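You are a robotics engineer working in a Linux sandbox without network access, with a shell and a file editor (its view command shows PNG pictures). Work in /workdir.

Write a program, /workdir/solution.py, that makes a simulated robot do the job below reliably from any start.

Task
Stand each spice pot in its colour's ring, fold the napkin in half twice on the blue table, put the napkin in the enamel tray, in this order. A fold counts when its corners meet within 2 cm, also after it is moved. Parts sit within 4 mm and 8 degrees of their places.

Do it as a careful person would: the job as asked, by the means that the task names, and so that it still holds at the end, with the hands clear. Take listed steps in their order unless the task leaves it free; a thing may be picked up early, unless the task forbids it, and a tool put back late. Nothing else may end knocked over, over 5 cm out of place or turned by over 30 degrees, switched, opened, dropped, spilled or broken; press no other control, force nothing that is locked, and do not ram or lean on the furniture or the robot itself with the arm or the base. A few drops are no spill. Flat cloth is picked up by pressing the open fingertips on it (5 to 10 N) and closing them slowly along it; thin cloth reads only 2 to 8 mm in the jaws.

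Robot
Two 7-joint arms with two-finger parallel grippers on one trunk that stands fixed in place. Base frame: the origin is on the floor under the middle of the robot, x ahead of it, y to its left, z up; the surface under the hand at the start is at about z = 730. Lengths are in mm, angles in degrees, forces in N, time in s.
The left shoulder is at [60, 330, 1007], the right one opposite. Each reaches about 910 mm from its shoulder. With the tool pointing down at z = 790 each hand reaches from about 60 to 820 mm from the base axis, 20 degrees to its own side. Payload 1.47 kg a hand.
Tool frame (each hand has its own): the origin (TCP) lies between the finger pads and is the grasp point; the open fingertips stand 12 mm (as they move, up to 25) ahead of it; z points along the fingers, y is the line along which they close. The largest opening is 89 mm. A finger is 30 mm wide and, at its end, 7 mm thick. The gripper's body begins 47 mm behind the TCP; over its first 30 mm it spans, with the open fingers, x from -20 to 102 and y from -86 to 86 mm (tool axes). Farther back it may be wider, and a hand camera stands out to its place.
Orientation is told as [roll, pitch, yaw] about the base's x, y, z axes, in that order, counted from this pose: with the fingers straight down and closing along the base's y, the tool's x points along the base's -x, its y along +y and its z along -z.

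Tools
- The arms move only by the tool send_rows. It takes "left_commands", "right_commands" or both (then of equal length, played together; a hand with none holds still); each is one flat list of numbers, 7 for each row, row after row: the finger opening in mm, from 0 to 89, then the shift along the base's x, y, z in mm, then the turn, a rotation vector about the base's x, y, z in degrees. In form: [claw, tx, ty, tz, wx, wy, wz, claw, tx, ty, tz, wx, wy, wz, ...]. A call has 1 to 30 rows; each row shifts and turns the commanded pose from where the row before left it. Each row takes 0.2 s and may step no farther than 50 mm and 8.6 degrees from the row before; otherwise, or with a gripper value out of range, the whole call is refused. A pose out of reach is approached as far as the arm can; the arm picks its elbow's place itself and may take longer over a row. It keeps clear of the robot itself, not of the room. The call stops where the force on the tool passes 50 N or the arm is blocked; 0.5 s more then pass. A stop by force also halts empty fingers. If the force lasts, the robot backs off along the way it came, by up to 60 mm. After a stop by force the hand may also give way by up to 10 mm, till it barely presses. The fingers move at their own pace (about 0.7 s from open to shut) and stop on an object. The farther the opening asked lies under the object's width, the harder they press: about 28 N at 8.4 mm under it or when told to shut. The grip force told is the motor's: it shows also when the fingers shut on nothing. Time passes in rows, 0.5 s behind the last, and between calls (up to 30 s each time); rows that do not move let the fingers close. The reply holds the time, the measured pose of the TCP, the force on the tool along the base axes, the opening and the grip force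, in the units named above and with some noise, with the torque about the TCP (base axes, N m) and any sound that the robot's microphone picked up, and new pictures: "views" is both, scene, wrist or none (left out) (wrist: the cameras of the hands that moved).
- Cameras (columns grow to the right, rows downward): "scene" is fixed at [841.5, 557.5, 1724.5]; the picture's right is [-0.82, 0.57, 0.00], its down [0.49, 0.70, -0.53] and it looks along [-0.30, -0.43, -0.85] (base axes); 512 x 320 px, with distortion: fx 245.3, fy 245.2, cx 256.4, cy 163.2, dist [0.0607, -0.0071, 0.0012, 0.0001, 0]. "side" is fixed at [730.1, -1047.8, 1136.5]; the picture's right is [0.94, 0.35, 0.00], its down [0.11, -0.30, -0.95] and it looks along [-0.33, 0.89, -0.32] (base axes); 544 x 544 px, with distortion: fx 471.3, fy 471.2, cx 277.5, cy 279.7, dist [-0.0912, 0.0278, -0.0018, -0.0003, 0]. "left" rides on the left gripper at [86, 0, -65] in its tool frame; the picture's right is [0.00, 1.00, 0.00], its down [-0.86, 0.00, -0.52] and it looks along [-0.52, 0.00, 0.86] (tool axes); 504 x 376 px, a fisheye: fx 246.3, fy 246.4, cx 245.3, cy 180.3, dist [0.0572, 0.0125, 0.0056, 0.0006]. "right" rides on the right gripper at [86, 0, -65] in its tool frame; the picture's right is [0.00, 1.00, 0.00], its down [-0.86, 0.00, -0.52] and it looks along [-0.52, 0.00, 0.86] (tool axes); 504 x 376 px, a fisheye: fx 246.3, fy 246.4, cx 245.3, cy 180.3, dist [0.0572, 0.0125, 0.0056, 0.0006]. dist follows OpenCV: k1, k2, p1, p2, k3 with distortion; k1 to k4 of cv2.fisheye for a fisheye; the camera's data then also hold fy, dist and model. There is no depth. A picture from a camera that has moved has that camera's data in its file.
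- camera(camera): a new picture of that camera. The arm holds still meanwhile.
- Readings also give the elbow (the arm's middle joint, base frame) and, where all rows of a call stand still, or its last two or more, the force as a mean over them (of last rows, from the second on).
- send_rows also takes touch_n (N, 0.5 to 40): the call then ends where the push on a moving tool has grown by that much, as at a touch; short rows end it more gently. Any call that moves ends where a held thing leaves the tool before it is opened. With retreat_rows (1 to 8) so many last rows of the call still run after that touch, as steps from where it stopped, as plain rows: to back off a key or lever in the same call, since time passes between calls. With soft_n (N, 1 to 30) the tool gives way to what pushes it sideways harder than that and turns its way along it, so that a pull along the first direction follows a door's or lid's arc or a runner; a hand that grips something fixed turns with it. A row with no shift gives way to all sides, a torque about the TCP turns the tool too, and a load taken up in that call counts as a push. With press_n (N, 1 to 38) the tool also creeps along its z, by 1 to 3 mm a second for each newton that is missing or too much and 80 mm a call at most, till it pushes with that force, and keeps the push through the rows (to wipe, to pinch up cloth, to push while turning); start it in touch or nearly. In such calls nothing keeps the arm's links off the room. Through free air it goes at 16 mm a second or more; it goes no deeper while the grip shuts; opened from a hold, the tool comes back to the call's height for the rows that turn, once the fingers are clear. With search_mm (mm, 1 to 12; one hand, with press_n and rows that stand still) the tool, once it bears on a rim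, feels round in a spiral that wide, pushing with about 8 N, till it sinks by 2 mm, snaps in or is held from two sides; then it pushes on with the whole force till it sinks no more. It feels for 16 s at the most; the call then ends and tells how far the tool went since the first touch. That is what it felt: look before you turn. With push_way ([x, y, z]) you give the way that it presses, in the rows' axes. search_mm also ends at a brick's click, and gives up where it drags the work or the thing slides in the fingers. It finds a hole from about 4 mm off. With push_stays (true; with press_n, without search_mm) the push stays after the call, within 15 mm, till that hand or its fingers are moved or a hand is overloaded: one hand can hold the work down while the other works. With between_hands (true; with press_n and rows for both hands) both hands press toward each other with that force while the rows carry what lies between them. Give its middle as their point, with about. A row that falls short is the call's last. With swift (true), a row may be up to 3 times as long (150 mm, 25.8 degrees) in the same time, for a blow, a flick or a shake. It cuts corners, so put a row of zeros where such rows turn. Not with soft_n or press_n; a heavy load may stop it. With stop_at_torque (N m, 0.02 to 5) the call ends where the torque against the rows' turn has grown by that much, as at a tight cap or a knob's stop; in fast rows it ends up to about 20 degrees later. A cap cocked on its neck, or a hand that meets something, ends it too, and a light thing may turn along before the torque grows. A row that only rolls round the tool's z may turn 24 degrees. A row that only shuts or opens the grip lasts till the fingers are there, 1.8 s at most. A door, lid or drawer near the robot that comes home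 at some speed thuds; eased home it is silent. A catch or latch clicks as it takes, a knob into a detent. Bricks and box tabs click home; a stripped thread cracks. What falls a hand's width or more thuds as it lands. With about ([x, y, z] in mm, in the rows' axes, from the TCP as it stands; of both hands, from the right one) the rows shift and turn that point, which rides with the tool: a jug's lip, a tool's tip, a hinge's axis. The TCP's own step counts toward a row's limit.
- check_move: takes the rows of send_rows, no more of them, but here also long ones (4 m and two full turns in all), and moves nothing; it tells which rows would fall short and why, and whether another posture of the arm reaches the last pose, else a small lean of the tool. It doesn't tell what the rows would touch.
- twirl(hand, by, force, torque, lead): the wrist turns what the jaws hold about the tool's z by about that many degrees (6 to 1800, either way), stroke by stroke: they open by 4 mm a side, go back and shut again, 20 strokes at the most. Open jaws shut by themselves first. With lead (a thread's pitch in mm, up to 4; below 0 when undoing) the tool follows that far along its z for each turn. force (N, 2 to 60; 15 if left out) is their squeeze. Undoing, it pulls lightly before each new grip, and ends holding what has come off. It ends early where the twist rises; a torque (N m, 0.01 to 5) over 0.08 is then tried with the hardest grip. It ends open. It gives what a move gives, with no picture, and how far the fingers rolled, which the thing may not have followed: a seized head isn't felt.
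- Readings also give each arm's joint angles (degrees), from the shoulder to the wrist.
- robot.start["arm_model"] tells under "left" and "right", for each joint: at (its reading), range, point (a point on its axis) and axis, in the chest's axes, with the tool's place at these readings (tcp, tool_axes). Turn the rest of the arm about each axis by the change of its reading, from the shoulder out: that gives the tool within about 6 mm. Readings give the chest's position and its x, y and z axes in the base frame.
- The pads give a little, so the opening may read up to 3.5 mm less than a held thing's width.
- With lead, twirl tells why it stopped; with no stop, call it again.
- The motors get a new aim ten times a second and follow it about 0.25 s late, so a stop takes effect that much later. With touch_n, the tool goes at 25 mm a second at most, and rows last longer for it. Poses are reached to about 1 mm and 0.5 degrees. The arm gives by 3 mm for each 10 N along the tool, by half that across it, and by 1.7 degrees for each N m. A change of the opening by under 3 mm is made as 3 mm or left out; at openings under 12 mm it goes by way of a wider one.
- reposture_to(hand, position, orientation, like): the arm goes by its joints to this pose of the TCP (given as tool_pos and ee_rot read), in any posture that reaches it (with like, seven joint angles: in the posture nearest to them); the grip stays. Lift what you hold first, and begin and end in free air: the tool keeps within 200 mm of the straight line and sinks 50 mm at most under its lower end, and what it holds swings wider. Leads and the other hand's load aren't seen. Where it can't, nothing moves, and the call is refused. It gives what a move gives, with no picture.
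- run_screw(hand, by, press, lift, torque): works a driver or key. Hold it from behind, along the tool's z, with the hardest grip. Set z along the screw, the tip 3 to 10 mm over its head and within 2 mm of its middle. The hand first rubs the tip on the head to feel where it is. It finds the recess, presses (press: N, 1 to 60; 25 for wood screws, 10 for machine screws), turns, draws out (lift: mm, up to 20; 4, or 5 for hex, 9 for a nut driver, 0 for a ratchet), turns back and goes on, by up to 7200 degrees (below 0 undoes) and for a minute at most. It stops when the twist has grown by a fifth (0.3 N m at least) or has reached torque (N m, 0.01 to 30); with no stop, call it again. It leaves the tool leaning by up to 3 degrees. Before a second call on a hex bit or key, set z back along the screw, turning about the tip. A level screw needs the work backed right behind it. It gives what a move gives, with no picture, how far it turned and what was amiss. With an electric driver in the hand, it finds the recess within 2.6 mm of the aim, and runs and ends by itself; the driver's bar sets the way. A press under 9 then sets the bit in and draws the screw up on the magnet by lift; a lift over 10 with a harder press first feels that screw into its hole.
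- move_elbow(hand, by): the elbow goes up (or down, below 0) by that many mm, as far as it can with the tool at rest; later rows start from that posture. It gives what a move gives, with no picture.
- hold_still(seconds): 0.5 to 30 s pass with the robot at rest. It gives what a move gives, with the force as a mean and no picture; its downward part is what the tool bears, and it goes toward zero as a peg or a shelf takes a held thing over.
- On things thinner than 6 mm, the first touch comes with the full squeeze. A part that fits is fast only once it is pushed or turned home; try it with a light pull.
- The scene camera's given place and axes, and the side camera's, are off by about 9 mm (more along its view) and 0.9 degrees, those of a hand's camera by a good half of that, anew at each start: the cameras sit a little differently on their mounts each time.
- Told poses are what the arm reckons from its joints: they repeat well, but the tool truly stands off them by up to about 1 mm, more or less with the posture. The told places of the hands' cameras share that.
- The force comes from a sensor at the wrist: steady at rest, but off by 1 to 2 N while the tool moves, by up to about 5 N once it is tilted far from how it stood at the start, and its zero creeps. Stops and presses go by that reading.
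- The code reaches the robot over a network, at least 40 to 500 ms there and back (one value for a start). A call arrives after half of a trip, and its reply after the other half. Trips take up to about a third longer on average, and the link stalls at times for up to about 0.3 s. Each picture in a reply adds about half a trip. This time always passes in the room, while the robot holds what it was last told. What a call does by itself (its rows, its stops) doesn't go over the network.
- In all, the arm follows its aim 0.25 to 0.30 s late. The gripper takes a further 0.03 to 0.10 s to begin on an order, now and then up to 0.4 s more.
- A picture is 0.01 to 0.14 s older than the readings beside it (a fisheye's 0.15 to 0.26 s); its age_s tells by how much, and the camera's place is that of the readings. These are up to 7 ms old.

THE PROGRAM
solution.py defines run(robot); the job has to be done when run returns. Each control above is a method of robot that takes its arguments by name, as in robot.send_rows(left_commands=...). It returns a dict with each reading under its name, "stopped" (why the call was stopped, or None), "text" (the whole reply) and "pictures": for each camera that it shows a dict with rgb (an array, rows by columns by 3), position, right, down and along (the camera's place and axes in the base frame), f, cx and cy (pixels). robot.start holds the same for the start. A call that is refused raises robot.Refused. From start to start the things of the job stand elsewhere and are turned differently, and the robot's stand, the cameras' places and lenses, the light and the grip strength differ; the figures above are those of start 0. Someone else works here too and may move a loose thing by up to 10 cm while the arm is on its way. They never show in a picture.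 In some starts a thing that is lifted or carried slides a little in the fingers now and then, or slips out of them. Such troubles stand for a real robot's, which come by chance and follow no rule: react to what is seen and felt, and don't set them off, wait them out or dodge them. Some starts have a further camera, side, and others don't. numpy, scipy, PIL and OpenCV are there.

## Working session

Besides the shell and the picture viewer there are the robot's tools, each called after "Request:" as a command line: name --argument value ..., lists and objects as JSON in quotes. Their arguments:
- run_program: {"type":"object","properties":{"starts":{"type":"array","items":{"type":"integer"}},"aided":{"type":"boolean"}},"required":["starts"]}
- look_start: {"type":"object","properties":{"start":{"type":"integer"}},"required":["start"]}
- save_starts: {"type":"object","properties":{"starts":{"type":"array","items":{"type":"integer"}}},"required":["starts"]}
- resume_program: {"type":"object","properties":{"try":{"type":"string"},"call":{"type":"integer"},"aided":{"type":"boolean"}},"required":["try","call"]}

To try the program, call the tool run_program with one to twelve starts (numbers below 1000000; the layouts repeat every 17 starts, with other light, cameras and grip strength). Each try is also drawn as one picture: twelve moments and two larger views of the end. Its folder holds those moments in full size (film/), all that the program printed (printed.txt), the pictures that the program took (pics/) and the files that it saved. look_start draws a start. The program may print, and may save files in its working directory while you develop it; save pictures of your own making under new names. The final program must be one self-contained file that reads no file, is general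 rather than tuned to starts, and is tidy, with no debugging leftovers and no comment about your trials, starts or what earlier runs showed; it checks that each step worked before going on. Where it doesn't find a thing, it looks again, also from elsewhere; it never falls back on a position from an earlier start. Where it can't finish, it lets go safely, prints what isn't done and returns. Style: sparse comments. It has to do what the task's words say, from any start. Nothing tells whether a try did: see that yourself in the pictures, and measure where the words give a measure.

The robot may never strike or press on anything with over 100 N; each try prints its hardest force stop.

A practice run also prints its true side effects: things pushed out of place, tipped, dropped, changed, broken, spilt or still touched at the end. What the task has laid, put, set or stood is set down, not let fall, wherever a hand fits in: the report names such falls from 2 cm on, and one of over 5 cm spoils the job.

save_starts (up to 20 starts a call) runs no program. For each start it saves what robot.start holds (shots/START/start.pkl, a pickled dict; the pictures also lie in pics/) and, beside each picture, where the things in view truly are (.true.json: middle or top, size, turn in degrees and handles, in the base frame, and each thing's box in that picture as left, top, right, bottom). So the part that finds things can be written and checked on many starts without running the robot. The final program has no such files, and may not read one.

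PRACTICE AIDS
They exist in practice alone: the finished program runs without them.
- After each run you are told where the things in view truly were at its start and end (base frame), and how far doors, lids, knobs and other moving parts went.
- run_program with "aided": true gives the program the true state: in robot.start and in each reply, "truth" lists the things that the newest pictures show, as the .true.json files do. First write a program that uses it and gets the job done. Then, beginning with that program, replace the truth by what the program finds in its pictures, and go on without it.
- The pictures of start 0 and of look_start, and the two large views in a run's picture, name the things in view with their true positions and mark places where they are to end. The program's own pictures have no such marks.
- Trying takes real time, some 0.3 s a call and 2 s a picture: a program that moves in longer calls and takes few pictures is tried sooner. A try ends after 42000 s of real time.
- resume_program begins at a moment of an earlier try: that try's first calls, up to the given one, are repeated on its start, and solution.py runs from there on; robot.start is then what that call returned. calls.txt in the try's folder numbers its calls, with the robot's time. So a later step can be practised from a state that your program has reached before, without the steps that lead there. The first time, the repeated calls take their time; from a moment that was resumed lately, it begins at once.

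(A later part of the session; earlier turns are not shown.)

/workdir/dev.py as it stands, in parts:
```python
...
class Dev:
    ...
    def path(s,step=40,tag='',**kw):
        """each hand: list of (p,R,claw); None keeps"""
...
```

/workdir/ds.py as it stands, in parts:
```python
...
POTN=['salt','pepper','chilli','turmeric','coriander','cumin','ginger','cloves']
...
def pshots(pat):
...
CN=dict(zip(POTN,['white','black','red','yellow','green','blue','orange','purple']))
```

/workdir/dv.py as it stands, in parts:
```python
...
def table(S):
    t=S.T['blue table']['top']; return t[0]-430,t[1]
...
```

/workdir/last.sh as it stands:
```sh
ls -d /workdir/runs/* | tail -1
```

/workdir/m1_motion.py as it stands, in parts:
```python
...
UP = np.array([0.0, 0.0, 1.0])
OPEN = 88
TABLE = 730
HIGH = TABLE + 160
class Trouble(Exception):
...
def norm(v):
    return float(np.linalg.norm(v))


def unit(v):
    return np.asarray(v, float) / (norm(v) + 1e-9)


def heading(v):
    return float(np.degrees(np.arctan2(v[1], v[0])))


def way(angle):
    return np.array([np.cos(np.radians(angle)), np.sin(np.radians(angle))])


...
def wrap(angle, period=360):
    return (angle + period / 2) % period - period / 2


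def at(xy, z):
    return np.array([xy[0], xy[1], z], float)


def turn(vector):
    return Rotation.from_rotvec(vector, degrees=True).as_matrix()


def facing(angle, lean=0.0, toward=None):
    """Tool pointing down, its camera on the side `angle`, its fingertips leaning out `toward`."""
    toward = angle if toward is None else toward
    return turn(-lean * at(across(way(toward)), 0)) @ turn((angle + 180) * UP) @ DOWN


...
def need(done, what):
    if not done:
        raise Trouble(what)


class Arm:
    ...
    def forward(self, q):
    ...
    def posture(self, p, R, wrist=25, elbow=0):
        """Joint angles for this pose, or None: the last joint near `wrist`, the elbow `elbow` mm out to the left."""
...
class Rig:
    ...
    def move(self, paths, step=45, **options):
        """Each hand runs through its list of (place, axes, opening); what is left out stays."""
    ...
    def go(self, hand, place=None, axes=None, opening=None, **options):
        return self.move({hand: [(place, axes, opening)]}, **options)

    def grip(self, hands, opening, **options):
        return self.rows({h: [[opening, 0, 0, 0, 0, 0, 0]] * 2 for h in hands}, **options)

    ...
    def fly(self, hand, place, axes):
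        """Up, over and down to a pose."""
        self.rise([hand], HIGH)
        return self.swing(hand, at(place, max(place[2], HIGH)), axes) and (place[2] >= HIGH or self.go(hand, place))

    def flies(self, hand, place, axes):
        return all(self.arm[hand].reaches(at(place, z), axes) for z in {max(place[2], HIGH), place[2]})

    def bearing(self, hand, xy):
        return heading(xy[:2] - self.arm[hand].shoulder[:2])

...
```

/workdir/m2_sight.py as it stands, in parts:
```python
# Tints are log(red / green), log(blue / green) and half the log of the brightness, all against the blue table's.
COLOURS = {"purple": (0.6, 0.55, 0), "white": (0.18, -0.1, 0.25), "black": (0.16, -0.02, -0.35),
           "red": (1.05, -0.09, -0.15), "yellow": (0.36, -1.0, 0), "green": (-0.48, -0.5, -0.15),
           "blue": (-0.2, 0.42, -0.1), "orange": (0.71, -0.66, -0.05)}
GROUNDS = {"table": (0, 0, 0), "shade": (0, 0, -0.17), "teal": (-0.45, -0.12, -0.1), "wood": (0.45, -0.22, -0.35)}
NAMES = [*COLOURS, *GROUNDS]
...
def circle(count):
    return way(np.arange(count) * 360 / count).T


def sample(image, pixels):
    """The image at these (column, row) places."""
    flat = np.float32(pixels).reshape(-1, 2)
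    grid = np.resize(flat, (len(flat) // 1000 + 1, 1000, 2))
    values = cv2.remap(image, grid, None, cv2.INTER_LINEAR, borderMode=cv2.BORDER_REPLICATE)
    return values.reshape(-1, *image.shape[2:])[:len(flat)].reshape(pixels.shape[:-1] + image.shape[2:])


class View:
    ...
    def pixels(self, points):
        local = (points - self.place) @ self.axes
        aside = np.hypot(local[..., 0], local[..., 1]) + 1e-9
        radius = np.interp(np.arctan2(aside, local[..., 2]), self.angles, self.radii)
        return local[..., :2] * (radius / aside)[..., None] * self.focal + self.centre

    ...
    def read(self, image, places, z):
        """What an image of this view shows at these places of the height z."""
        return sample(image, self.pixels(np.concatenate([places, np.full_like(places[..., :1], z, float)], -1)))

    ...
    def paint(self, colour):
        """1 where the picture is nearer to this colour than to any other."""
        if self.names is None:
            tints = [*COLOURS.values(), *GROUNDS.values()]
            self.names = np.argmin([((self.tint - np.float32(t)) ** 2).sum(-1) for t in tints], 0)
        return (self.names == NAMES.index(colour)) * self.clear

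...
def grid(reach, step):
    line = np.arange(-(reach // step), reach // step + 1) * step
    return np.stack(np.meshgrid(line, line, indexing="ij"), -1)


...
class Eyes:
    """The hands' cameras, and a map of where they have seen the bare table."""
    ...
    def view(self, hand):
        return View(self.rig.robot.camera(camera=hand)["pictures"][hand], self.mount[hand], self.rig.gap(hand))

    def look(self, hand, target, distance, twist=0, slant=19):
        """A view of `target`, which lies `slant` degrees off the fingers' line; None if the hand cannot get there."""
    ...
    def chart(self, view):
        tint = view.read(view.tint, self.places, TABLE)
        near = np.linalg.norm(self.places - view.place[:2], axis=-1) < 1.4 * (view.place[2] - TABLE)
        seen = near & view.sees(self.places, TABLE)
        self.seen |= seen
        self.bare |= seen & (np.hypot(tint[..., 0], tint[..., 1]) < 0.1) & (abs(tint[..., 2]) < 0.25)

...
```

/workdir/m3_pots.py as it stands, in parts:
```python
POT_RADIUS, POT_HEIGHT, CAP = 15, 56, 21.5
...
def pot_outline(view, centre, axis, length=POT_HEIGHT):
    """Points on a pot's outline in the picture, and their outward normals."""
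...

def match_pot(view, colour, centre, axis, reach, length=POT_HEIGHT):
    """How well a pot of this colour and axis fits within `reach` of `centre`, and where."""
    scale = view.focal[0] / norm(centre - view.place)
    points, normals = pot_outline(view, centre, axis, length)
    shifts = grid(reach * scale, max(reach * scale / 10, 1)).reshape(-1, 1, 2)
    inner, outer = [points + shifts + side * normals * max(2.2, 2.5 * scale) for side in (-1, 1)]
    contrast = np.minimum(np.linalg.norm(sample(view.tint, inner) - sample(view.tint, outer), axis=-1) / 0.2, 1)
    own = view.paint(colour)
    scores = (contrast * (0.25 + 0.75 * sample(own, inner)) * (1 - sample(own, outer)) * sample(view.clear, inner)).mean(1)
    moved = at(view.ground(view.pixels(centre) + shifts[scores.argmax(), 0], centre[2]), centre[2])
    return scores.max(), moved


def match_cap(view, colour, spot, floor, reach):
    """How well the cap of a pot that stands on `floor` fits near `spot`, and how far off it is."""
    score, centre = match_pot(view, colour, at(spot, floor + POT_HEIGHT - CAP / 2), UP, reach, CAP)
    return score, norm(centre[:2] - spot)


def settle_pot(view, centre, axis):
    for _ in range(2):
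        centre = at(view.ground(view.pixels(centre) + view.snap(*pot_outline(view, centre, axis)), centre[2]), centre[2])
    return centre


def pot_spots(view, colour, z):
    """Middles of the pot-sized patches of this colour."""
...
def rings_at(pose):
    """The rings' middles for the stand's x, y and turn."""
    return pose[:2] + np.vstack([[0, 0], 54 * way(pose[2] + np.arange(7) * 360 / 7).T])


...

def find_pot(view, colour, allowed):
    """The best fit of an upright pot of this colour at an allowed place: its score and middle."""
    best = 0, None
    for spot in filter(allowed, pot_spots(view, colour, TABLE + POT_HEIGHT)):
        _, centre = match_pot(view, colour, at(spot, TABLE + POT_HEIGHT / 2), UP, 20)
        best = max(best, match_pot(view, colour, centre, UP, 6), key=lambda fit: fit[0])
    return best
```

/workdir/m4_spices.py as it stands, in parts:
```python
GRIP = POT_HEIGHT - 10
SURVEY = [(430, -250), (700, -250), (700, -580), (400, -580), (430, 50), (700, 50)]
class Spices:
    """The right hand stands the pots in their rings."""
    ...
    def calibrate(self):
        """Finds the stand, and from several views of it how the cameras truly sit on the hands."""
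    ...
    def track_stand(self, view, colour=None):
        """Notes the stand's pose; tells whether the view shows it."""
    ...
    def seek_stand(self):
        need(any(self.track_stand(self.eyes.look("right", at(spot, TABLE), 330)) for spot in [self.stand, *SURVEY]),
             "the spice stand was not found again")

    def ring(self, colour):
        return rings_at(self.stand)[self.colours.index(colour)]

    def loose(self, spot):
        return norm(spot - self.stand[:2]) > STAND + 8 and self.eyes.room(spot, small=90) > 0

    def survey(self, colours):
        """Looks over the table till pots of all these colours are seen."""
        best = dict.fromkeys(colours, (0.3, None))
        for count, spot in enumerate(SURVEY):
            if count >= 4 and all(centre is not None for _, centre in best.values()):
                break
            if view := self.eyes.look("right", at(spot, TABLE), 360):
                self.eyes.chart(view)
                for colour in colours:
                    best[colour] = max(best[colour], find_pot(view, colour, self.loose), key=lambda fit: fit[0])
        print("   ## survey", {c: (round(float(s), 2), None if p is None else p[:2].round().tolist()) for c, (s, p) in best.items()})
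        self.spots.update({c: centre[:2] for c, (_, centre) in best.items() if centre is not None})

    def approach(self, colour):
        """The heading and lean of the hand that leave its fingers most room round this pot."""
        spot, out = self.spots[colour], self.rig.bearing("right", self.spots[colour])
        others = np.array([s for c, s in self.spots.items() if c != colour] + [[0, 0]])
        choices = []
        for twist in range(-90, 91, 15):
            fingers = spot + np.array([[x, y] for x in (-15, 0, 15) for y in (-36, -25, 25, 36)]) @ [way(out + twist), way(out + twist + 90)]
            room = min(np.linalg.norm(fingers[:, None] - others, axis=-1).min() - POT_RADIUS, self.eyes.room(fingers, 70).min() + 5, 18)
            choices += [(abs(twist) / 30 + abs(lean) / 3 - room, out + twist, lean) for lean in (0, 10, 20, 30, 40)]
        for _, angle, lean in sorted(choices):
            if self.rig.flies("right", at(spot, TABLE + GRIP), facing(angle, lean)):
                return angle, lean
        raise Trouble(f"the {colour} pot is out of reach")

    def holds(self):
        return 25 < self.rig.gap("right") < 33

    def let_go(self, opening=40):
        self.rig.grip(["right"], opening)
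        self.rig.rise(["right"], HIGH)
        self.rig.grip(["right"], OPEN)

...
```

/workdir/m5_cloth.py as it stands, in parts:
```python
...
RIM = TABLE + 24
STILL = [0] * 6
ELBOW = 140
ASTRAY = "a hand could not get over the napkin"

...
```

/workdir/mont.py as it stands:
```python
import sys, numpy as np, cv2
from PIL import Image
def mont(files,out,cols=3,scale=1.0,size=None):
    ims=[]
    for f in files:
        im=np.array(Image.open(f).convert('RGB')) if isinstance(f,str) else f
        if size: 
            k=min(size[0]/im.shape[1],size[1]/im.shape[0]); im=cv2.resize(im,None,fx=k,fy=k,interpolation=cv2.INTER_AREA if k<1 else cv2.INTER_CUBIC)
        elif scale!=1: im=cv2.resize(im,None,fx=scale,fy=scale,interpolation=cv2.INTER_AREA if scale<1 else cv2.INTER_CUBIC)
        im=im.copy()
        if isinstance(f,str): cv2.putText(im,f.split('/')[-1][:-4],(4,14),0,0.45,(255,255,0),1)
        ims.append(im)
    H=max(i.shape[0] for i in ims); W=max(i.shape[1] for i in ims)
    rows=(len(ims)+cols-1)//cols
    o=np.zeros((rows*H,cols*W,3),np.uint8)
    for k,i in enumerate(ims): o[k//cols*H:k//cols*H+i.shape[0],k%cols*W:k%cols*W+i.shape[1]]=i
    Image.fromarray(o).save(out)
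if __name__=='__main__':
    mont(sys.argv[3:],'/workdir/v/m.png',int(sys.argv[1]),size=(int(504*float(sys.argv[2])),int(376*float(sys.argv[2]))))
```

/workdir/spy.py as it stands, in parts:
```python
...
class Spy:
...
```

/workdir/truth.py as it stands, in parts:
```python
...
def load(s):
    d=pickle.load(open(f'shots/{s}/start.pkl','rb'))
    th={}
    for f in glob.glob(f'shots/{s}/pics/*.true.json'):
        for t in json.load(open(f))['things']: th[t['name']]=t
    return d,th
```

View /workdir/start0/pics/000_side.png

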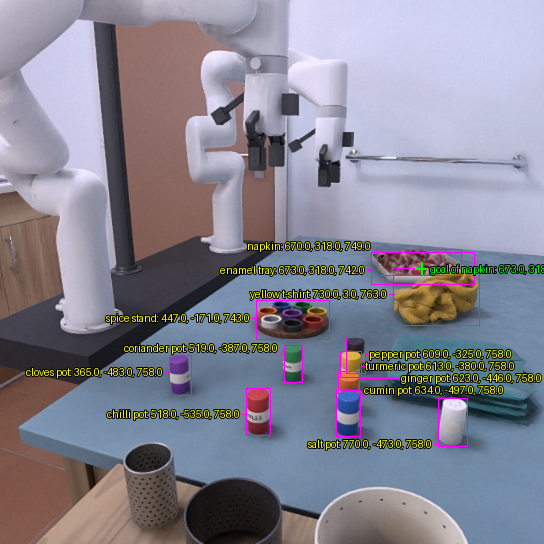

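```bash
cd /workdir; python3 - <<'E'
s=open('m3_pots.py').read()
a=s.index('def match_pot('); b=s.index('def match_cap(')
s=s[:a]+'''def outline_fit(view, colour, centres, axis, length=POT_HEIGHT):
    """How well a pot of this colour and axis fits at each of these middles."""
    middle = centres.mean(0)
    points, normals = pot_outline(view, middle, axis, length)
    points = points + (view.pixels(centres) - view.pixels(middle))[:, None]
    margin = max(2.2, 2.5 * view.focal[0] / norm(middle - view.place))
    inner, outer, own = points - margin * normals, points + margin * normals, view.paint(colour)
    contrast = np.minimum(np.linalg.norm(sample(view.tint, inner) - sample(view.tint, outer), axis=-1) / 0.2, 1)
    return (contrast * (0.25 + 0.75 * sample(own, inner)) * (1 - sample(own, outer)) * sample(view.clear, inner)).mean(1)


def match_pot(view, colour, centre, axis, reach, length=POT_HEIGHT):
    """The best fit within `reach` of `centre`, at its height, and where that is."""
    centres = centre + np.insert(grid(reach, reach / 10).reshape(-1, 2), 2, 0, 1)
    scores = outline_fit(view, colour, centres, axis, length)
    return scores.max(), np.average(centres, 0, np.exp(100 * (scores - scores.max())))


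'''+s[b:]
a=s.index('def find_pot(')
s=s[:a]+'''def find_pot(view, colour, allowed, lying=False):
    """The best fit of an upright or lying pot of this colour at an allowed place: its score and middle."""
    best, z = (0, None), TABLE + (POT_RADIUS if lying else POT_HEIGHT / 2)
    for spot in filter(allowed, pot_spots(view, colour, 2 * z - TABLE)):
        for axis in np.insert(circle(24)[:12], 2, 0, 1) if lying else [UP]:
            _, centre = match_pot(view, colour, at(spot, z), axis, 25 if lying else 20)
            best = max(best, match_pot(view, colour, centre, axis, 5), key=lambda fit: fit[0])
    return best


def fit_pot(views, colour, spot):
    """Score, middle and axis of a pot that lies or stands anyhow near `spot`."""
    def scores(centres, axes):
        return np.array([np.mean([outline_fit(v, colour, centres, axis) for v in views], 0) for axis in axes])

    centres = np.array([at(spot + shift, TABLE + z) for shift in grid(30, 5).reshape(-1, 2) for z in range(15, 61, 5)])
    axes = [UP] + [facing(angle, lean)[:, 2] for lean, step in ((30, 45), (60, 20), (90, 15)) for angle in range(0, 360, step)]
    fits = scores(centres, axes)
    axis, centre = axes[fits.max(1).argmax()], centres[fits.max(0).argmax()]
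    for spread in (1, 0.6):
        centres = centre + spread * 2 * (np.indices((7, 7, 7)).reshape(3, -1).T - 3)
        axes = [turn(spread * 9 * (k - 1)) @ axis for k in np.indices((3, 3, 3)).reshape(3, -1).T]
        fits = scores(centres, axes)
        weights = np.exp(60 * (fits - fits.max()))
        axis, centre = unit(weights.sum(1) @ axes), np.average(centres, 0, weights.sum(0))
    return fits.max(), centre, axis * np.sign(axis[2] + 1e-9)


def holes(view, centre, axis):
    """How clearly the end that `axis` points to shows the cap's six holes."""
    first = unit(np.cross(axis, [1, 2, 3]))
    rings = grid(3, 0.5).reshape(-1, 1, 2) + 8.5 * circle(36)
    tints = sample(view.tint, view.pixels(centre + axis * POT_HEIGHT / 2 + rings @ [first, np.cross(axis, first)]))
    waves = np.linalg.norm(np.fft.rfft(tints, axis=1), axis=-1)
    return (waves[:, 6] - waves[:, [4, 5, 7, 8]].max(1)).max()
'''
open('m3_pots.py','w').write(s)
E
cat > t9.py <<'E'
from ds import *
import collections
R=collections.defaultdict(list); t0=time.time()
for name,n,h,V,gap,tcp,T in pshots('runs/079_start20[0-7]'):
    if h!='right' or gap<80 or not 855<tcp[2]<865: continue
    ks=[k for k in POTN if k+' pot' in T and T[k+' pot']['centre'][2]==758]
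    k=min(ks,key=lambda k:norm(np.array(T[k+' pot']['centre'])[:2]-tcp[:2])); c=np.array(T[k+' pot']['centre'])
    if norm(c[:2]-tcp[:2])>45: continue
    v=V(); ok=lambda s:norm(s-c[:2])<60
    s,m=find_pot(v,CN[k],ok); s2,m2=find_pot(v,CN[k],ok,True); m=settle_pot(v,m,UP)
    R[CN[k]].append((s,s2,norm(m-c),holes(v,m,UP),holes(v,m-[0,0,0],UP) if 0 else 0))
np.set_printoptions(precision=2)
for c,r in R.items(): print(c); print(np.array(r).T[:4])
print(time.time()-t0)
E
python3 t9.py
```

```text
purple
[[0.8  0.77 0.79 1.   0.77 0.78 0.79 0.77 0.88 0.79 0.8 ]
 [0.42 0.44 0.44 0.41 0.43 0.43 0.42 0.44 0.57 0.49 0.45]
 [0.66 0.82 1.99 0.85 0.58 0.72 1.2  0.38 0.47 0.7  0.71]
 [1.1  0.89 1.13 1.08 1.38 1.06 1.26 1.   1.   0.9  1.34]]
black
[[1.   0.84 0.83 0.76 0.77 0.82 0.86 0.77]
 [0.39 0.45 0.46 0.46 0.4  0.46 0.45 0.45]
 [2.16 0.92 2.14 1.54 0.73 0.35 0.13 0.73]
 [0.32 0.54 0.5  0.29 0.42 0.5  0.36 0.45]]
blue
[[0.86 0.79 0.85 0.78 0.83 0.84]
 [0.48 0.46 0.45 0.43 0.46 0.45]
 [1.04 1.92 0.56 1.04 0.42 0.56]
 [0.94 0.86 1.06 0.94 0.75 1.14]]
green
[[0.81 0.96 0.75 0.87 0.76 0.76 0.76 0.76 0.77 0.76]
 [0.48 0.43 0.45 0.57 0.42 0.45 0.43 0.45 0.45 0.47]
 [0.09 0.5  2.54 1.94 1.94 1.1  0.2  0.54 0.34 1.06]
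 [1.1  1.34 1.16 0.91 1.43 1.09 1.15 1.1  0.88 1.03]]
red
[[0.93 0.85 0.76 0.81 0.75 0.76 0.77 0.77 0.75]
 [0.4  0.58 0.49 0.42 0.43 0.43 0.45 0.44 0.45]
 [1.04 0.67 0.37 2.23 1.   0.85 0.6  0.7  0.51]
 [1.3  0.84 1.24 1.17 1.07 0.89 1.09 1.18 1.09]]
white
[[0.73 0.75 0.87 0.86 0.86 0.85 0.78 0.83 0.86 0.86 0.85 0.79 0.78]
 [0.48 0.38 0.44 0.44 0.43 0.43 0.42 0.43 0.43 0.43 0.43 0.43 0.44]
 [0.21 0.16 0.43 0.47 0.41 1.58 0.65 0.39 0.86 0.99 0.6  0.61 0.84]
 [0.26 0.2  0.26 0.22 0.2  0.28 0.15 0.29 0.24 0.21 0.23 0.2  0.18]]
orange
[[0.77 0.75 0.87 0.76 0.73 0.75 0.74 0.74 0.76]
 [0.47 0.44 0.46 0.48 0.6  0.47 0.44 0.44 0.45]
 [1.17 0.84 4.22 1.5  0.82 0.62 0.98 0.86 1.17]
 [1.38 1.32 1.3  1.31 1.51 1.74 1.2  1.2  1.15]]
yellow
[[0.77 0.77 0.76 0.75 0.76 0.77 0.77 0.75]
 [0.44 0.44 0.43 0.43 0.43 0.44 0.45 0.47]
 [1.98 1.04 1.94 0.86 1.81 1.35 0.89 0.68]
 [1.58 1.42 1.97 1.31 1.35 1.44 1.65 1.78]]
14.69563341140747
```

```bash
cd /workdir; cat > t10.py <<'E'
from spy import *
import pickle
st=pickle.load(open(sorted(glob.glob('shots/*/start.pkl'))[0],'rb'))
A=Arm(st['arm_model']['right'],st)
def follow(q,p,R):
    for _ in range(15):
        x,now,points,axes=A.forward(q)
        e=np.r_[p-x,200*Rotation.from_matrix(R@now.T).as_rotvec()]
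        J=np.vstack([np.cross(axes,x-points).T,200*axes.T])
        q=q+np.degrees(J.T@np.linalg.solve(J@J.T+50*np.eye(6),e))
    return q,norm(e)
for r in (350,450,550,630):
  for rel in (50,70,90,110,130):
    p=A.shoulder[:2]+r*way(20); a=20+rel
    q=A.posture(at(p,765),facing(a,-20),wrist=0); q0=q.copy()
    for l in range(-20,71,5): q,e=follow(q,at(p,780),facing(a,l))
    print(r,rel,q0.round(),q.round(),round(e,1),A.forward(q)[2][[3,5],2].round())
E
python3 t10.py
```

```text
350 50 [ 27.  11.  -0. 141. -19.  45. -28.] [   5.   20.  -20.  155.   94.   76. -173.] 0.0 [1265.  935.]
350 70 [ 28.   9.  -0. 145. -28.  40. -38.] [  -2.   26.  -14.  142.   74.   79. -169.] 0.0 [1249.  934.]
350 90 [ 27.   6.   0. 150. -38.  33. -49.] [  -4.   32.   -9.  128.   56.   85. -165.] 0.0 [1227.  933.]
350 110 [ 25.   3.   0. 154. -50.  26. -59.] [  -2.   39.   -5.  114.   42.   92. -164.] 0.0 [1202.  933.]
350 130 [ 20.   2.   0. 157. -63.  17. -70.] [   2.   45.   -3.  101.   30.  100. -165.] 0.0 [1176.  933.]
450 50 [ 26.  25.  -0. 119. -18.  52. -31.] [ -37.   31.   32.  139.   92.   53. -166.] 0.0 [1236.  934.]
450 70 [ 27.  22.  -0. 124. -25.  46. -44.] [ -33.   36.   27.  127.   65.   61. -154.] 0.0 [1215.  929.]
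450 90 [ 26.  20.   0. 130. -33.  38. -56.] [ -28.   44.   24.  111.   45.   74. -147.] 0.0 [1183.  925.]
450 110 [ 25.  17.  -0. 135. -42.  29. -68.] [ -20.   53.   22.   93.   31.   89. -145.] 0.0 [1143.  923.]
450 130 [ 21.  15.   0. 139. -51.  20. -81.] [ -12.   63.   21.   72.   19.  106. -146.] 0.0 [1095.  923.]
550 50 [ 25.  41.   0.  92. -16.  63. -36.] [ -61.   74.   68.  126.   42.   10. -135.] 0.0 [1068.  915.]
550 70 [ 26.  37.   0.  99. -22.  55. -49.] [ -42.   57.   47.  110.   45.   47. -135.] 0.0 [1137.  915.]
550 90 [ 26.  34.  -0. 107. -28.  46. -63.] [ -29.   61.   36.   89.   33.   72. -131.] 0.0 [1111.  912.]
550 110 [ 25.  30.   0. 113. -34.  36. -77.] [ -16.   74.   31.   58.   23.   98. -130.] 0.0 [1047.  910.]
550 130 [ 22.  28.  -0. 119. -39.  26. -93.] [   4.  101.   45.   -1.    1.  136. -129.] 49.4 [915. 911.]
630 50 [ 25.  58.  -0.  61. -14.  76. -40.] [ -50.   79.   67.  111.   26.   12. -118.] 0.0 [1042.  898.]
630 70 [ 26.  52.  -0.  72. -20.  66. -54.] [ -35.   68.   50.   91.   34.   48. -123.] 0.0 [1084.  903.]
630 90 [ 26.  47.   0.  83. -25.  54. -69.] [ -20.   76.   39.   60.   27.   79. -121.] 0.0 [1039.  901.]
630 110 [ 25.  43.   0.  92. -29.  43. -84.] [ -15.   87.   53.   40.    3.  102. -117.] 60.0 [990. 908.]
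630 130 [  23.   40.    0.  100.  -31.   32. -102.] [-2076. -1058.  1013.  -230.   316.   400.   144.] 985.0 [1270. 1073.]
```

```bash
cd /workdir; python3 - <<'E'
s=open('m2_sight.py').read()
a=s.index('COLOURS = {'); b=s.index('GROUNDS =')
s=s[:a]+'''COLOURS = {"purple": (0.6, 0.55, 0), "black": (0.16, -0.02, -0.35), "blue": (-0.2, 0.42, -0.1),
           "green": (-0.48, -0.5, -0.15), "red": (1.05, -0.09, -0.15), "orange": (0.71, -0.66, -0.05),
           "white": (0.18, -0.1, 0.25), "yellow": (0.36, -1.0, 0)}
'''+s[b:]
open('m2_sight.py','w').write(s)
s=open('m4_spices.py').read()
a=s.index('    def ring(self')
s=s[:a]+'''    def ring(self, colour):
        return rings_at(self.stand)[self.colours.index(colour)]

    def loose(self, spot):
        return norm(spot - self.stand[:2]) > STAND + 8 and self.eyes.room(spot, small=90) > 0

    def survey(self):
        """Views of the whole of the right hand's part of the table."""
        views = list(filter(None, (self.eyes.look("right", at(spot, TABLE), 360) for spot in SURVEY)))
        for view in views:
            self.eyes.chart(view)
        return views

    def approach(self, colour):
        """The heading and lean of the hand that leave its fingers most room round this pot."""
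        spot, out = self.spots[colour], self.rig.bearing("right", self.spots[colour])
        choices = []
        for twist in range(-90, 91, 15):
            fingers = spot + np.array([[x, y] for x in (-15, 0, 15) for y in (-36, -25, 25, 36)]) @ [way(out + twist), way(out + twist + 90)]
            room = min(self.room(fingers, colour), 18)
            choices += [(abs(twist) / 30 + abs(lean) / 3 - room, out + twist, lean) for lean in (0, 10, 20, 30, 40)]
        for _, angle, lean in sorted(choices):
            if self.rig.flies("right", at(spot, TABLE + GRIP), facing(angle, lean)):
                return angle, lean
        raise Trouble(f"the {colour} pot is out of reach")

    def room(self, places, colour):
        """How far these places are from the other pots and from all large things."""
        others = [np.linalg.norm(places - spot, axis=-1).min() - POT_RADIUS for c, spot in self.spots.items() if c != colour]
        return min([self.eyes.room(places, small=70).min(), *others])

    def holds(self):
        return 25 < self.rig.gap("right") < 33

    def let_go(self, opening=40):
        self.rig.grip(["right"], opening)
        self.rig.rise(["right"], HIGH)
        self.rig.grip(["right"], OPEN)

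    def lift(self, colour):
        self.rig.grip(["right"], 20)
        need(self.holds() and self.rig.rise(["right"], HIGH) and self.holds(), f"the {colour} pot is not in the fingers")

    def take(self, colour):
        """Picks the upright pot up; gives the hand's lean."""
        rig = self.rig
        for _ in range(4):
            angle, lean = self.approach(colour)
            guess, axes = self.spots[colour], facing(angle, lean)
            need(rig.fly("right", at(guess - 30 * way(angle), TABLE + 130), axes), f"the hand could not get over the {colour} pot")
            view = self.eyes.view("right")
            score, centre = find_pot(view, colour, self.loose)
            print("   ## pot", colour, round(score, 2), centre, round(find_pot(view, colour, self.loose, lying=True)[0], 2), angle, lean)
            need(score > max(0.45, find_pot(view, colour, self.loose, lying=True)[0]), f"the {colour} pot does not stand there")
            self.spots[colour] = spot = settle_pot(view, centre, UP)[:2]
            if norm(spot - guess) > 12:
                continue
            rig.move({"right": [(at(spot, TABLE + z), axes, 48) for z in (115, 90)]})
            if rig.go("right", at(spot, TABLE + GRIP), touch_n=4):
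                score, centre = match_pot(self.eyes.view("right"), colour, at(spot, TABLE + POT_HEIGHT / 2), UP, 10)
                print("   ## between", round(score, 2), round(norm(centre[:2] - spot), 1))
                if score > 0.12 and norm(centre[:2] - spot) < 5.5:
                    self.lift(colour)
                    return lean
            self.let_go(48)
        raise Trouble(f"the {colour} pot could not be picked up")

    def carry(self, place, angle, lean):
        """Takes the held pot over `place`, the wrist turning through its middle."""
        rig, here = self.rig, self.rig.place("right")
        middle = (here[:2] + place[:2]) / 2
        twists = [wrap(a - rig.bearing("right", p)) for a, p in ((heading(rig.axes("right")[:, 0]), here), (angle, place))]
        moved = rig.move({"right": [(at(middle, HIGH), facing(rig.bearing("right", middle) + np.mean(twists), lean)),
                                    (at(place, HIGH), facing(angle, lean))]}, step=30)
        need(moved and self.holds(), "a pot was lost on its way")

    def lower(self, place):
        """Lowers the held pot till it bears; tells how far above `place` the hand then is."""
        rig = self.rig
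        rig.go("right", place + 80 * UP, step=25)
        rig.go("right", place - 7 * UP, touch_n=3)
        need(self.holds(), "a pot slipped from the fingers")
        return rig.place("right")[2] - place[2]

    def seated(self, colour, view):
        score, off = match_cap(view, colour, self.ring(colour), SEAT, 12)
        print("   ## seated", round(score, 2), round(off, 1))
        return score > 0.5 and off < 5.5

    def put(self, colour, lean):
        rig = self.rig
        for _ in range(4):
            ring, out = self.ring(colour), rig.bearing("right", self.stand)
            angle = out + wrap(heading(ring - self.stand[:2]) + 90 - out, 180) * (colour != self.colours[0])
            self.carry(ring - (55 - lean) * way(angle), angle, lean)
            if not self.track_stand(self.eyes.view("right"), colour):
                self.seek_stand()
            elif norm(self.ring(colour) - ring) < 10:
                early = self.lower(at(self.ring(colour), SEAT + GRIP))
                print("   ## depth", early)
                if early > 4:
                    self.wiggle()
                    print("   ## wiggled", rig.place("right")[2] - SEAT - GRIP)
                if early > -5:
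                    self.let_go()
                    need(self.seated(colour, self.eyes.view("right")), f"the {colour} pot does not stand in its ring")
                    return
                rig.rise(["right"], HIGH)
        raise Trouble(f"the {colour} pot did not go into its ring")

    def wiggle(self):
        """The pot bears early: on the rim, or on the floor because it has slid in the fingers. This seats it either way."""
        loop = np.vstack([[0, 0], 1.8 * circle(8), [1.8, 0], [0, 0]])
        rows = [[20, *step, 0, 0, 0, 0] for step in np.diff(loop, axis=0)]
        self.rig.rows({"right": rows + [[20, *STILL]] * 8}, press_n=6, push_way=[0, 0, -1])

    def hints(self, colour):
        """Places where a strayed pot may be, the likeliest first."""
        if colour in self.spots:
            yield self.spots.pop(colour)
        fits = [find_pot(view, colour, self.loose, lying) for view in self.survey() for lying in (False, True)]
        score, centre = max(fits, key=lambda fit: fit[0])
        print("   ## hint", round(score, 2), centre)
        if score > 0.3:
            yield centre[:2]
        self.seek_stand()
        yield self.stand[:2]

    def locate(self, colour):
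        """The middle and axis of a pot that may lie anyhow."""
        for hint in self.hints(colour):
            views = list(filter(None, (self.eyes.look("right", at(hint, TABLE + 20), 220, twist, 26) for twist in (-70, 70))))
            spots = [s for view in views[:1] for s in pot_spots(view, colour, TABLE + 35) if norm(s - hint) < 110]
            fits = [fit_pot(views, colour, spot) for spot in spots[:4]]
            score, centre, axis = max(fits, key=lambda fit: fit[0], default=(0, None, None))
            print("   ## located", colour, round(score, 2), centre, np.round(axis, 2).tolist() if spots else None, len(views))
            if score > 0.5:
                return centre, axis
        raise Trouble(f"the {colour} pot was not found")

    def elbow_room(self, spot, angle, colour):
        """The room for standing up a pot that lies here along `angle`; none where the wrist could not do it."""
        out = spot - self.rig.arm["right"].shoulder[:2]
        if not 340 < norm(out) < 580 or abs(wrap(angle - heading(out) - 90, 180)) > 22:
            return 0
        return min(self.room(spot + np.arange(-100, 101, 25)[:, None] * way(angle), colour), 100)

    def bench(self, colour):
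        """A free place and heading for a pot to lie."""
        shoulder = self.rig.arm["right"].shoulder[:2]
        choices = [(shoulder + radius * way(out), out + 90 + twist) for radius in (470, 420, 520, 380, 550)
                   for out in range(-40, 76, 5) for twist in (0, -12, 12)]
        return max(choices, key=lambda choice: self.elbow_room(*choice, colour))

    def shift(self, colour, centre, axis):
        """Takes a pot as it lies and sets it down at a free place: upright if it nearly is, else flat."""
        rig, rise = self.rig, np.degrees(np.arcsin(axis[2]))
        hold = centre + axis * 18 * axis[2]
        choices = sorted((abs(roll) + lean, sign, lean, roll) for sign in (1, -1) for lean in (0, 10, 20, 30, 40)
                         for roll in (0, 10, -10, 20, -20))
        for _, sign, lean, roll in choices:
            axes, last = turn(roll * axis) @ facing(heading(sign * axis), lean), lean + sign * (90 * (rise > 50) - rise)
            place = hold - axes[:, 2] * (13 + abs(roll) / 3 + lean / 6) * norm(axis[:2])
            if -12 < last < 55 and rig.flies("right", place, axes):
                break
        else:
            raise Trouble(f"the {colour} pot lies out of reach")
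        need(rig.fly("right", place + 85 * UP, axes), f"the hand could not get over the {colour} pot")
        rig.go("right", place + 60 * UP, opening=44)
        if not rig.go("right", place, touch_n=4):
            need(rig.place("right")[2] < place[2] + 7, f"the fingers did not get round the {colour} pot")
            rig.go("right", rig.place("right") + 2 * UP)
        offset = (centre - rig.place("right")) @ axes
        self.lift(colour)
        spot, angle = self.bench(colour)
        twist = wrap(heading(sign * axis) - rig.bearing("right", centre))
        angle = rig.bearing("right", spot) if rise > 50 else angle - 180 * (twist < 0)
        place = at(spot, TABLE + (POT_HEIGHT / 2 if rise > 50 else POT_RADIUS)) - facing(angle, last) @ offset
        self.carry(place, angle, last)
        self.lower(place)
        self.let_go()
        self.spots[colour] = spot

    def stand_up(self, colour, centre, axis):
        """Takes a lying pot by its cap end and rolls it upright."""
        rig, ends = self.rig, []
        for end in (at(unit(axis[:2]), 0), -at(unit(axis[:2]), 0)):
            need(rig.fly("right", at(centre + 45 * end, TABLE + 85), facing(heading(end))), f"the hand could not get over the {colour} pot")
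            view = self.eyes.view("right")
            score, seen = match_pot(view, colour, at(centre, TABLE + POT_RADIUS), end, 10)
            need(score > 0.3, f"the {colour} pot has rolled away")
            seen = settle_pot(view, seen, end)
            ends.append((holes(view, seen, end), heading(end), seen))
        print("   ## ends", ends)
        _, angle, _ = max(ends)
        hold = (ends[0][2] + ends[1][2])[:2] / 2 + 16 * way(angle)

        def pose(z, lean, opening=None):
            return at(hold, TABLE + z) - 17.5 * facing(angle, lean)[:, 2], facing(angle, lean), opening

        need(rig.fly("right", *pose(75, -20)[:2]) and rig.move({"right": [pose(55, -20, 46)]}), f"the hand could not get over the {colour} pot")
        rig.move({"right": [pose(POT_RADIUS, -20)]}, touch_n=4)
        rig.grip(["right"], 20)
        rolled = self.holds() and rig.move({"right": [pose(40, -20), pose(58, 10), pose(60, 40), pose(58, 70)]}, step=12)
        rig.move({"right": [(rig.place("right") - (21 if rolled else 3) * UP,)]}, touch_n=3)
        rig.grip(["right"], 50)
        rig.move({"right": [(rig.place("right") + 50 * UP,), (at(hold, HIGH), facing(angle, 30)), (at(hold, HIGH), facing(angle), OPEN)]}, step=25)
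        self.spots[colour] = hold

    def recover(self, colour):
        """Finds a strayed pot and leaves it upright on the table; tells whether it stands in its ring after all."""
        for _ in range(6):
            centre, axis = self.locate(colour)
            height = centre[2] - TABLE
            if axis[2] > 0.93 and norm(centre[:2] - self.ring(colour)) < 6 and height < 47:
                return True
            if axis[2] > 0.93 and self.loose(centre[:2]) and height < 35:
                self.spots[colour] = centre[:2]
                return False
            if axis[2] < 0.25 and height < 22 and self.elbow_room(centre[:2], heading(axis), colour) > 55:
                self.stand_up(colour, centre, axis)
            else:
                self.shift(colour, centre, axis)
        raise Trouble(f"the {colour} pot could not be stood up")

    def unload(self, colour):
        """Leaves the hand empty and high."""
        if self.holds():
            self.rig.rise(["right"], HIGH)
            self.rig.go("right", at(self.bench(colour)[0], HIGH), step=30)
            self.rig.go("right", at(self.rig.place("right"), TABLE + 20), touch_n=3)
        self.let_go(max(self.rig.claw["right"], 40))

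    def stand_pots(self):
        self.calibrate()
        views = self.survey()
        for colour in COLOURS:
            score, centre = max((find_pot(view, colour, self.loose) for view in views), key=lambda fit: fit[0])
            if score > 0.3:
                self.spots[colour] = centre[:2]
        todo, tries = sorted(COLOURS, key=lambda c: c != self.colours[0]), dict.fromkeys(COLOURS, 0)
        while todo:
            colour = todo.pop(0)
            print("   ## ---", colour)
            tries[colour] += 1
            try:
                if not ((tries[colour] > 1 or colour not in self.spots) and self.recover(colour)):
                    lean = self.take(colour)
                    del self.spots[colour]
                    self.put(colour, lean)
                self.filled.add(colour)
            except Trouble as trouble:
                print("   ## TROUBLE", trouble)
                self.unload(colour)
                if tries[colour] < 6:
                    todo.insert(0 if tries[colour] < 3 else len(todo), colour)
        need(len(self.filled) == len(COLOURS), "not in their rings: " + ", ".join(c for c in COLOURS if c not in self.filled))
'''
open('m4_spices.py','w').write(s)
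s=open('m5_cloth.py').read().replace("STILL = [0] * 6\n","")
open('m5_cloth.py','w').write(s)
s=open('m1_motion.py').read().replace("OPEN = 88\n","STILL = [0] * 6\nOPEN = 88\n")
open('m1_motion.py','w').write(s)
E
cat > solution.py <<'E'
import sys; sys.path.insert(0,'/workdir')
from spy import *
def run(robot):
    S=Spy(robot); g=Rig(S); e=Eyes(g); sp=Spices(g,e)
    sp.stand_pots()
    e.look('right',at(sp.stand,TABLE),260,0,8)
E
cat > pl.sh <<'E'
n=${1:-$(./last.sh | sed 's/_start.*//')}; for d in ${n}_start*; do echo "== ${d##*/}"; grep -E "##|Error|heard|REFUSED" $d/log.txt | grep -vE "stand \[| cal " | sed 's/   ## //' | sed -E 's/np.float[0-9]+//g; s/([0-9]\.[0-9][0-9])[0-9]+/\1/g; s/between/b/; s/depth/d/; s/seated/s/; s/ +/ /g; s/pot [a-z]+ ([0-9.]+) \[[^]]*\] ([0-9.]+) [-0-9.]+ [0-9]+/p \1 \2/' | tr '\n' ' ' | cut -c1-${2:-2500}; echo; done
E
chmod +x pl.sh; python3 -c "import spy"
```

```text
(no output)
```

Request:
run_program --starts '[201,203,207,205]' --aided true

```text
start 201: the program crashed; ended at 1909 s after 1034 calls; force stops 0; side effects: none; picture: runs/080_start201/film.png
truly, at the start (base frame, mm): spice stand middle [465.0, -260.0, 743.0], turned 150.0 degrees; salt pot middle [462.0, -659.0, 758.0], turned -158.0 degrees; pepper pot middle [386.0, -478.0, 758.0], turned -132.0 degrees; chilli pot middle [533.0, -596.0, 758.0], turned -97.0 degrees; turmeric pot middle [460.0, -597.0, 758.0], turned 39.0 degrees; coriander pot middle [786.0, -590.0, 758.0], turned 30.0 degrees; cumin pot middle [587.0, -623.0, 758.0], turned 132.0 degrees; ginger pot middle [628.0, -682.0, 758.0], turned 129.0 degrees; cloves pot middle [640.0, -557.0, 758.0], turned 179.0 degrees; napkin middle [691.0, 187.0, 749.0], its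 own corners [[624.0, 290.0, 735.0], [571.0, 88.0, 735.0], [738.0, 64.0, 735.0], [799.0, 276.0, 735.0]], 39% lying open; blue table top [690.0, -105.0, 730.0], turned -90.0 degrees; linen tray top [693.0, 186.0, 734.0], turned -98.0 degrees; inner sleeve middle [520.0, -815.0, 767.0], turned 0.0 degrees; folded teal t-shirt middle [828.0, -412.0, 761.0], turned -89.0 degrees; folded teal t-shirt middle [839.0, -419.0, 740.0], turned -91.0 degrees
truly, at the end (base frame, mm): spice stand middle [467.0, -260.0, 743.0], turned 150.0 degrees; salt pot middle [420.0, -234.0, 770.0], turned -44.0 degrees; pepper pot middle [416.0, -280.0, 770.0], turned -176.0 degrees; chilli pot middle [450.0, -312.0, 770.0], turned -83.0 degrees; turmeric pot middle [448.0, -585.0, 745.0], turned 142.0 degrees; coriander pot middle [469.0, -454.0, 758.0], turned 100.0 degrees; cumin pot middle [504.0, -219.0, 770.0], turned 118.0 degrees; ginger pot middle [460.0, -206.0, 770.0], turned 168.0 degrees; cloves pot middle [467.0, -261.0, 770.0], turned -149.0 degrees; napkin middle [691.0, 187.0, 749.0], its own corners [[624.0, 290.0, 735.0], [571.0, 88.0, 735.0], [738.0, 64.0, 735.0], [799.0, 276.0, 735.0]], 39% lying open; blue table top [690.0, -105.0, 730.0], turned -90.0 degrees; linen tray top [693.0, 186.0, 734.0], turned -98.0 degrees; inner sleeve middle [520.0, -815.0, 767.0], turned 0.0 degrees; outer sleeve middle [630.0, -845.0, 764.0], turned 0.0 degrees; flame spreader middle [505.0, -910.0, 743.0], turned 0.0 degrees; folded teal t-shirt middle [828.0, -412.0, 761.0], turned -89.0 degrees
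truly, parts that move: door lever turns from 0 (shut) to 40 (open) degrees: -0 at the start, -0 to -0 on the way, -0 at the end
Traceback (most recent call last):
  File "solution.py", line 5, in run
    sp.stand_pots()
    ~~~~~~~~~~~~~^^
  File "lib", line 858, in stand_pots
  File "lib", line 71, in need
spy.Trouble: not in their rings: green, yellow

start 203: the program ran to its end; ended at 940 s after 568 calls; force stops 0; side effects: none; picture: runs/080_start203/film.png
truly, at the start (base frame, mm): spice stand middle [515.0, -252.0, 743.0], turned -7.0 degrees; salt pot middle [471.0, -522.0, 758.0], turned 3.0 degrees; pepper pot middle [625.0, -544.0, 758.0], turned 117.0 degrees; chilli pot middle [393.0, -359.0, 758.0], turned -164.0 degrees; turmeric pot middle [545.0, -506.0, 758.0], turned -131.0 degrees; coriander pot middle [652.0, -609.0, 758.0], turned 18.0 degrees; cumin pot middle [405.0, -569.0, 758.0], turned -68.0 degrees; ginger pot middle [550.0, -565.0, 758.0], turned 7.0 degrees; cloves pot middle [822.0, -533.0, 758.0], turned 72.0 degrees; napkin middle [525.0, 279.0, 749.0], its own corners [[441.0, 368.0, 735.0], [423.0, 161.0, 735.0], [593.0, 166.0, 735.0], [615.0, 386.0, 735.0]], 39% lying open; blue table top [640.0, -55.0, 730.0], turned -90.0 degrees; linen tray top [527.0, 278.0, 734.0], turned -88.0 degrees; enamel tray middle [527.0, 278.0, 742.0], turned -88.0 degrees; yellow t-shirt middle [730.0, -47.0, 763.0], its own corners (two of the hem, then the upper outer ends) [[677.0, -126.0, 732.0], [657.0, 49.0, 735.0], [725.0, 20.0, 731.0], [733.0, -69.0, 731.0]], the middle of its top edge [747.0, 17.0, 732.0], 18% lying open; folded teal t-shirt middle [778.0, -362.0, 761.0], turned -89.0 degrees
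truly, at the end (base frame, mm): spice stand middle [515.0, -252.0, 743.0], turned -7.0 degrees; salt pot middle [568.0, -259.0, 770.0], turned 115.0 degrees; pepper pot middle [552.0, -215.0, 770.0], turned 92.0 degrees; chilli pot middle [510.0, -199.0, 770.0], turned -153.0 degrees; turmeric pot middle [469.0, -224.0, 770.0], turned -58.0 degrees; coriander pot middle [463.0, -269.0, 770.0], turned -27.0 degrees; cumin pot middle [496.0, -303.0, 770.0], turned -52.0 degrees; ginger pot middle [542.0, -300.0, 770.0], turned 94.0 degrees; cloves pot middle [514.0, -253.0, 770.0], turned 95.0 degrees; napkin middle [525.0, 279.0, 749.0], its own corners [[441.0, 368.0, 735.0], [423.0, 161.0, 735.0], [593.0, 166.0, 735.0], [615.0, 386.0, 735.0]], 39% lying open; blue table top [640.0, -55.0, 730.0], turned -90.0 degrees; linen tray top [527.0, 278.0, 734.0], turned -88.0 degrees; enamel tray middle [527.0, 278.0, 742.0], turned -88.0 degrees; folded teal t-shirt middle [778.0, -362.0, 761.0], turned -89.0 degrees; yellow t-shirt middle [730.0, -47.0, 763.0], its own corners (two of the hem, then the upper outer ends) [[677.0, -126.0, 732.0], [657.0, 49.0, 735.0], [725.0, 20.0, 731.0], [733.0, -69.0, 731.0]], the middle of its top edge [747.0, 17.0, 732.0], 18% lying open; folded teal t-shirt middle [789.0, -369.0, 740.0], turned -91.0 degrees

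start 207: the program ran to its end; ended at 306 s after 175 calls; force stops 0; side effects: none; picture: runs/080_start207/film.png
truly, at the start (base frame, mm): spice stand middle [390.0, -183.0, 743.0], turned 6.0 degrees; salt pot middle [488.0, -391.0, 758.0], turned -141.0 degrees; pepper pot middle [768.0, -523.0, 758.0], turned 43.0 degrees; chilli pot middle [565.0, -371.0, 758.0], turned 77.0 degrees; turmeric pot middle [519.0, -450.0, 758.0], turned -23.0 degrees; coriander pot middle [756.0, -445.0, 758.0], turned 155.0 degrees; cumin pot middle [599.0, -298.0, 758.0], turned 87.0 degrees; ginger pot middle [693.0, -508.0, 758.0], turned -118.0 degrees; cloves pot middle [334.0, -470.0, 758.0], turned 138.0 degrees; napkin middle [630.0, 366.0, 749.0], its own corners [[510.0, 392.0, 735.0], [613.0, 211.0, 735.0], [750.0, 311.0, 735.0], [644.0, 505.0, 735.0]], 40% lying open; blue table top [640.0, 45.0, 730.0], turned -90.0 degrees; linen tray top [632.0, 366.0, 734.0], turned -53.0 degrees; enamel tray middle [632.0, 366.0, 742.0], turned -53.0 degrees; yellow t-shirt middle [730.0, 53.0, 763.0], its own corners (two of the hem, then the upper outer ends) [[677.0, -26.0, 732.0], [657.0, 149.0, 735.0], [725.0, 120.0, 731.0], [733.0, 31.0, 731.0]], the middle of its top edge [747.0, 117.0, 732.0], 18% lying open; inner sleeve middle [470.0, -665.0, 767.0], turned 0.0 degrees; flame spreader middle [455.0, -760.0, 743.0], turned 0.0 degrees
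truly, at the end (base frame, mm): spice stand middle [390.0, -182.0, 743.0], turned 6.0 degrees; salt pot middle [443.0, -177.0, 770.0], turned -38.0 degrees; pepper pot middle [419.0, -136.0, 770.0], turned 29.0 degrees; chilli pot middle [373.0, -131.0, 770.0], turned 100.0 degrees; turmeric pot middle [338.0, -164.0, 770.0], turned 61.0 degrees; coriander pot middle [342.0, -211.0, 770.0], turned 108.0 degrees; cumin pot middle [382.0, -236.0, 770.0], turned 75.0 degrees; ginger pot middle [428.0, -221.0, 770.0], turned -56.0 degrees; cloves pot middle [389.0, -182.0, 770.0], turned -170.0 degrees; napkin middle [630.0, 366.0, 749.0], its own corners [[510.0, 392.0, 735.0], [613.0, 211.0, 735.0], [750.0, 311.0, 735.0], [644.0, 505.0, 735.0]], 40% lying open; blue table top [640.0, 45.0, 730.0], turned -90.0 degrees; linen tray top [632.0, 366.0, 734.0], turned -53.0 degrees; enamel tray middle [632.0, 366.0, 742.0], turned -53.0 degrees

start 205: the program ran to its end; ended at 278 s after 173 calls; force stops 0; side effects: none; picture: runs/080_start205/film.png
truly, at the start (base frame, mm): spice stand middle [430.0, -190.0, 743.0], turned -162.0 degrees; salt pot middle [369.0, -513.0, 758.0], turned 169.0 degrees; pepper pot middle [512.0, -602.0, 758.0], turned 67.0 degrees; chilli pot middle [677.0, -535.0, 758.0], turned 113.0 degrees; turmeric pot middle [590.0, -491.0, 758.0], turned 59.0 degrees; coriander pot middle [648.0, -642.0, 758.0], turned 180.0 degrees; cumin pot middle [545.0, -371.0, 758.0], turned -108.0 degrees; ginger pot middle [601.0, -375.0, 758.0], turned 157.0 degrees; cloves pot middle [387.0, -441.0, 758.0], turned -31.0 degrees; napkin middle [481.0, 248.0, 749.0], its own corners [[373.0, 306.0, 735.0], [423.0,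 103.0, 735.0], [582.0, 163.0, 735.0], [532.0, 378.0, 735.0]], 39% lying open; blue table top [640.0, -55.0, 730.0], turned -90.0 degrees; linen tray top [484.0, 248.0, 734.0], turned -69.0 degrees; enamel tray middle [484.0, 248.0, 742.0], turned -69.0 degrees; folded teal t-shirt middle [778.0, -362.0, 761.0], turned -89.0 degrees; yellow t-shirt middle [730.0, -47.0, 763.0], its own corners (two of the hem, then the upper outer ends) [[677.0, -126.0, 732.0], [657.0, 49.0, 735.0], [725.0, 20.0, 731.0], [733.0, -69.0, 731.0]], the middle of its top edge [747.0, 17.0, 732.0], 18% lying open; folded teal t-shirt middle [789.0, -369.0, 740.0], turned -91.0 degrees
truly, at the end (base frame, mm): spice stand middle [430.0, -190.0, 743.0], turned -162.0 degrees; salt pot middle [377.0, -207.0, 770.0], turned -52.0 degrees; pepper pot middle [411.0, -239.0, 770.0], turned 78.0 degrees; chilli pot middle [457.0, -236.0, 770.0], turned 163.0 degrees; turmeric pot middle [483.0, -197.0, 770.0], turned 159.0 degrees; coriander pot middle [469.0, -153.0, 770.0], turned 162.0 degrees; cumin pot middle [425.0, -136.0, 770.0], turned -98.0 degrees; ginger pot middle [385.0, -160.0, 770.0], turned -142.0 degrees; cloves pot middle [429.0, -189.0, 770.0], turned 8.0 degrees; napkin middle [481.0, 248.0, 749.0], its own corners [[373.0, 306.0, 735.0], [423.0, 103.0, 735.0], [582.0, 163.0, 735.0], [532.0, 378.0, 735.0]], 39% lying open; blue table top [640.0, -55.0, 730.0], turned -90.0 degrees; linen tray top [484.0, 248.0, 734.0], turned -69.0 degrees; enamel tray middle [484.0, 248.0, 742.0], turned -69.0 degrees; yellow t-shirt middle [730.0, -47.0, 763.0], its own corners (two of the hem, then the upper outer ends) [[677.0, -126.0, 732.0], [657.0, 49.0, 735.0], [725.0, 20.0, 731.0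], [733.0, -69.0, 731.0]], the middle of its top edge [747.0, 17.0, 732.0], 18% lying open
```

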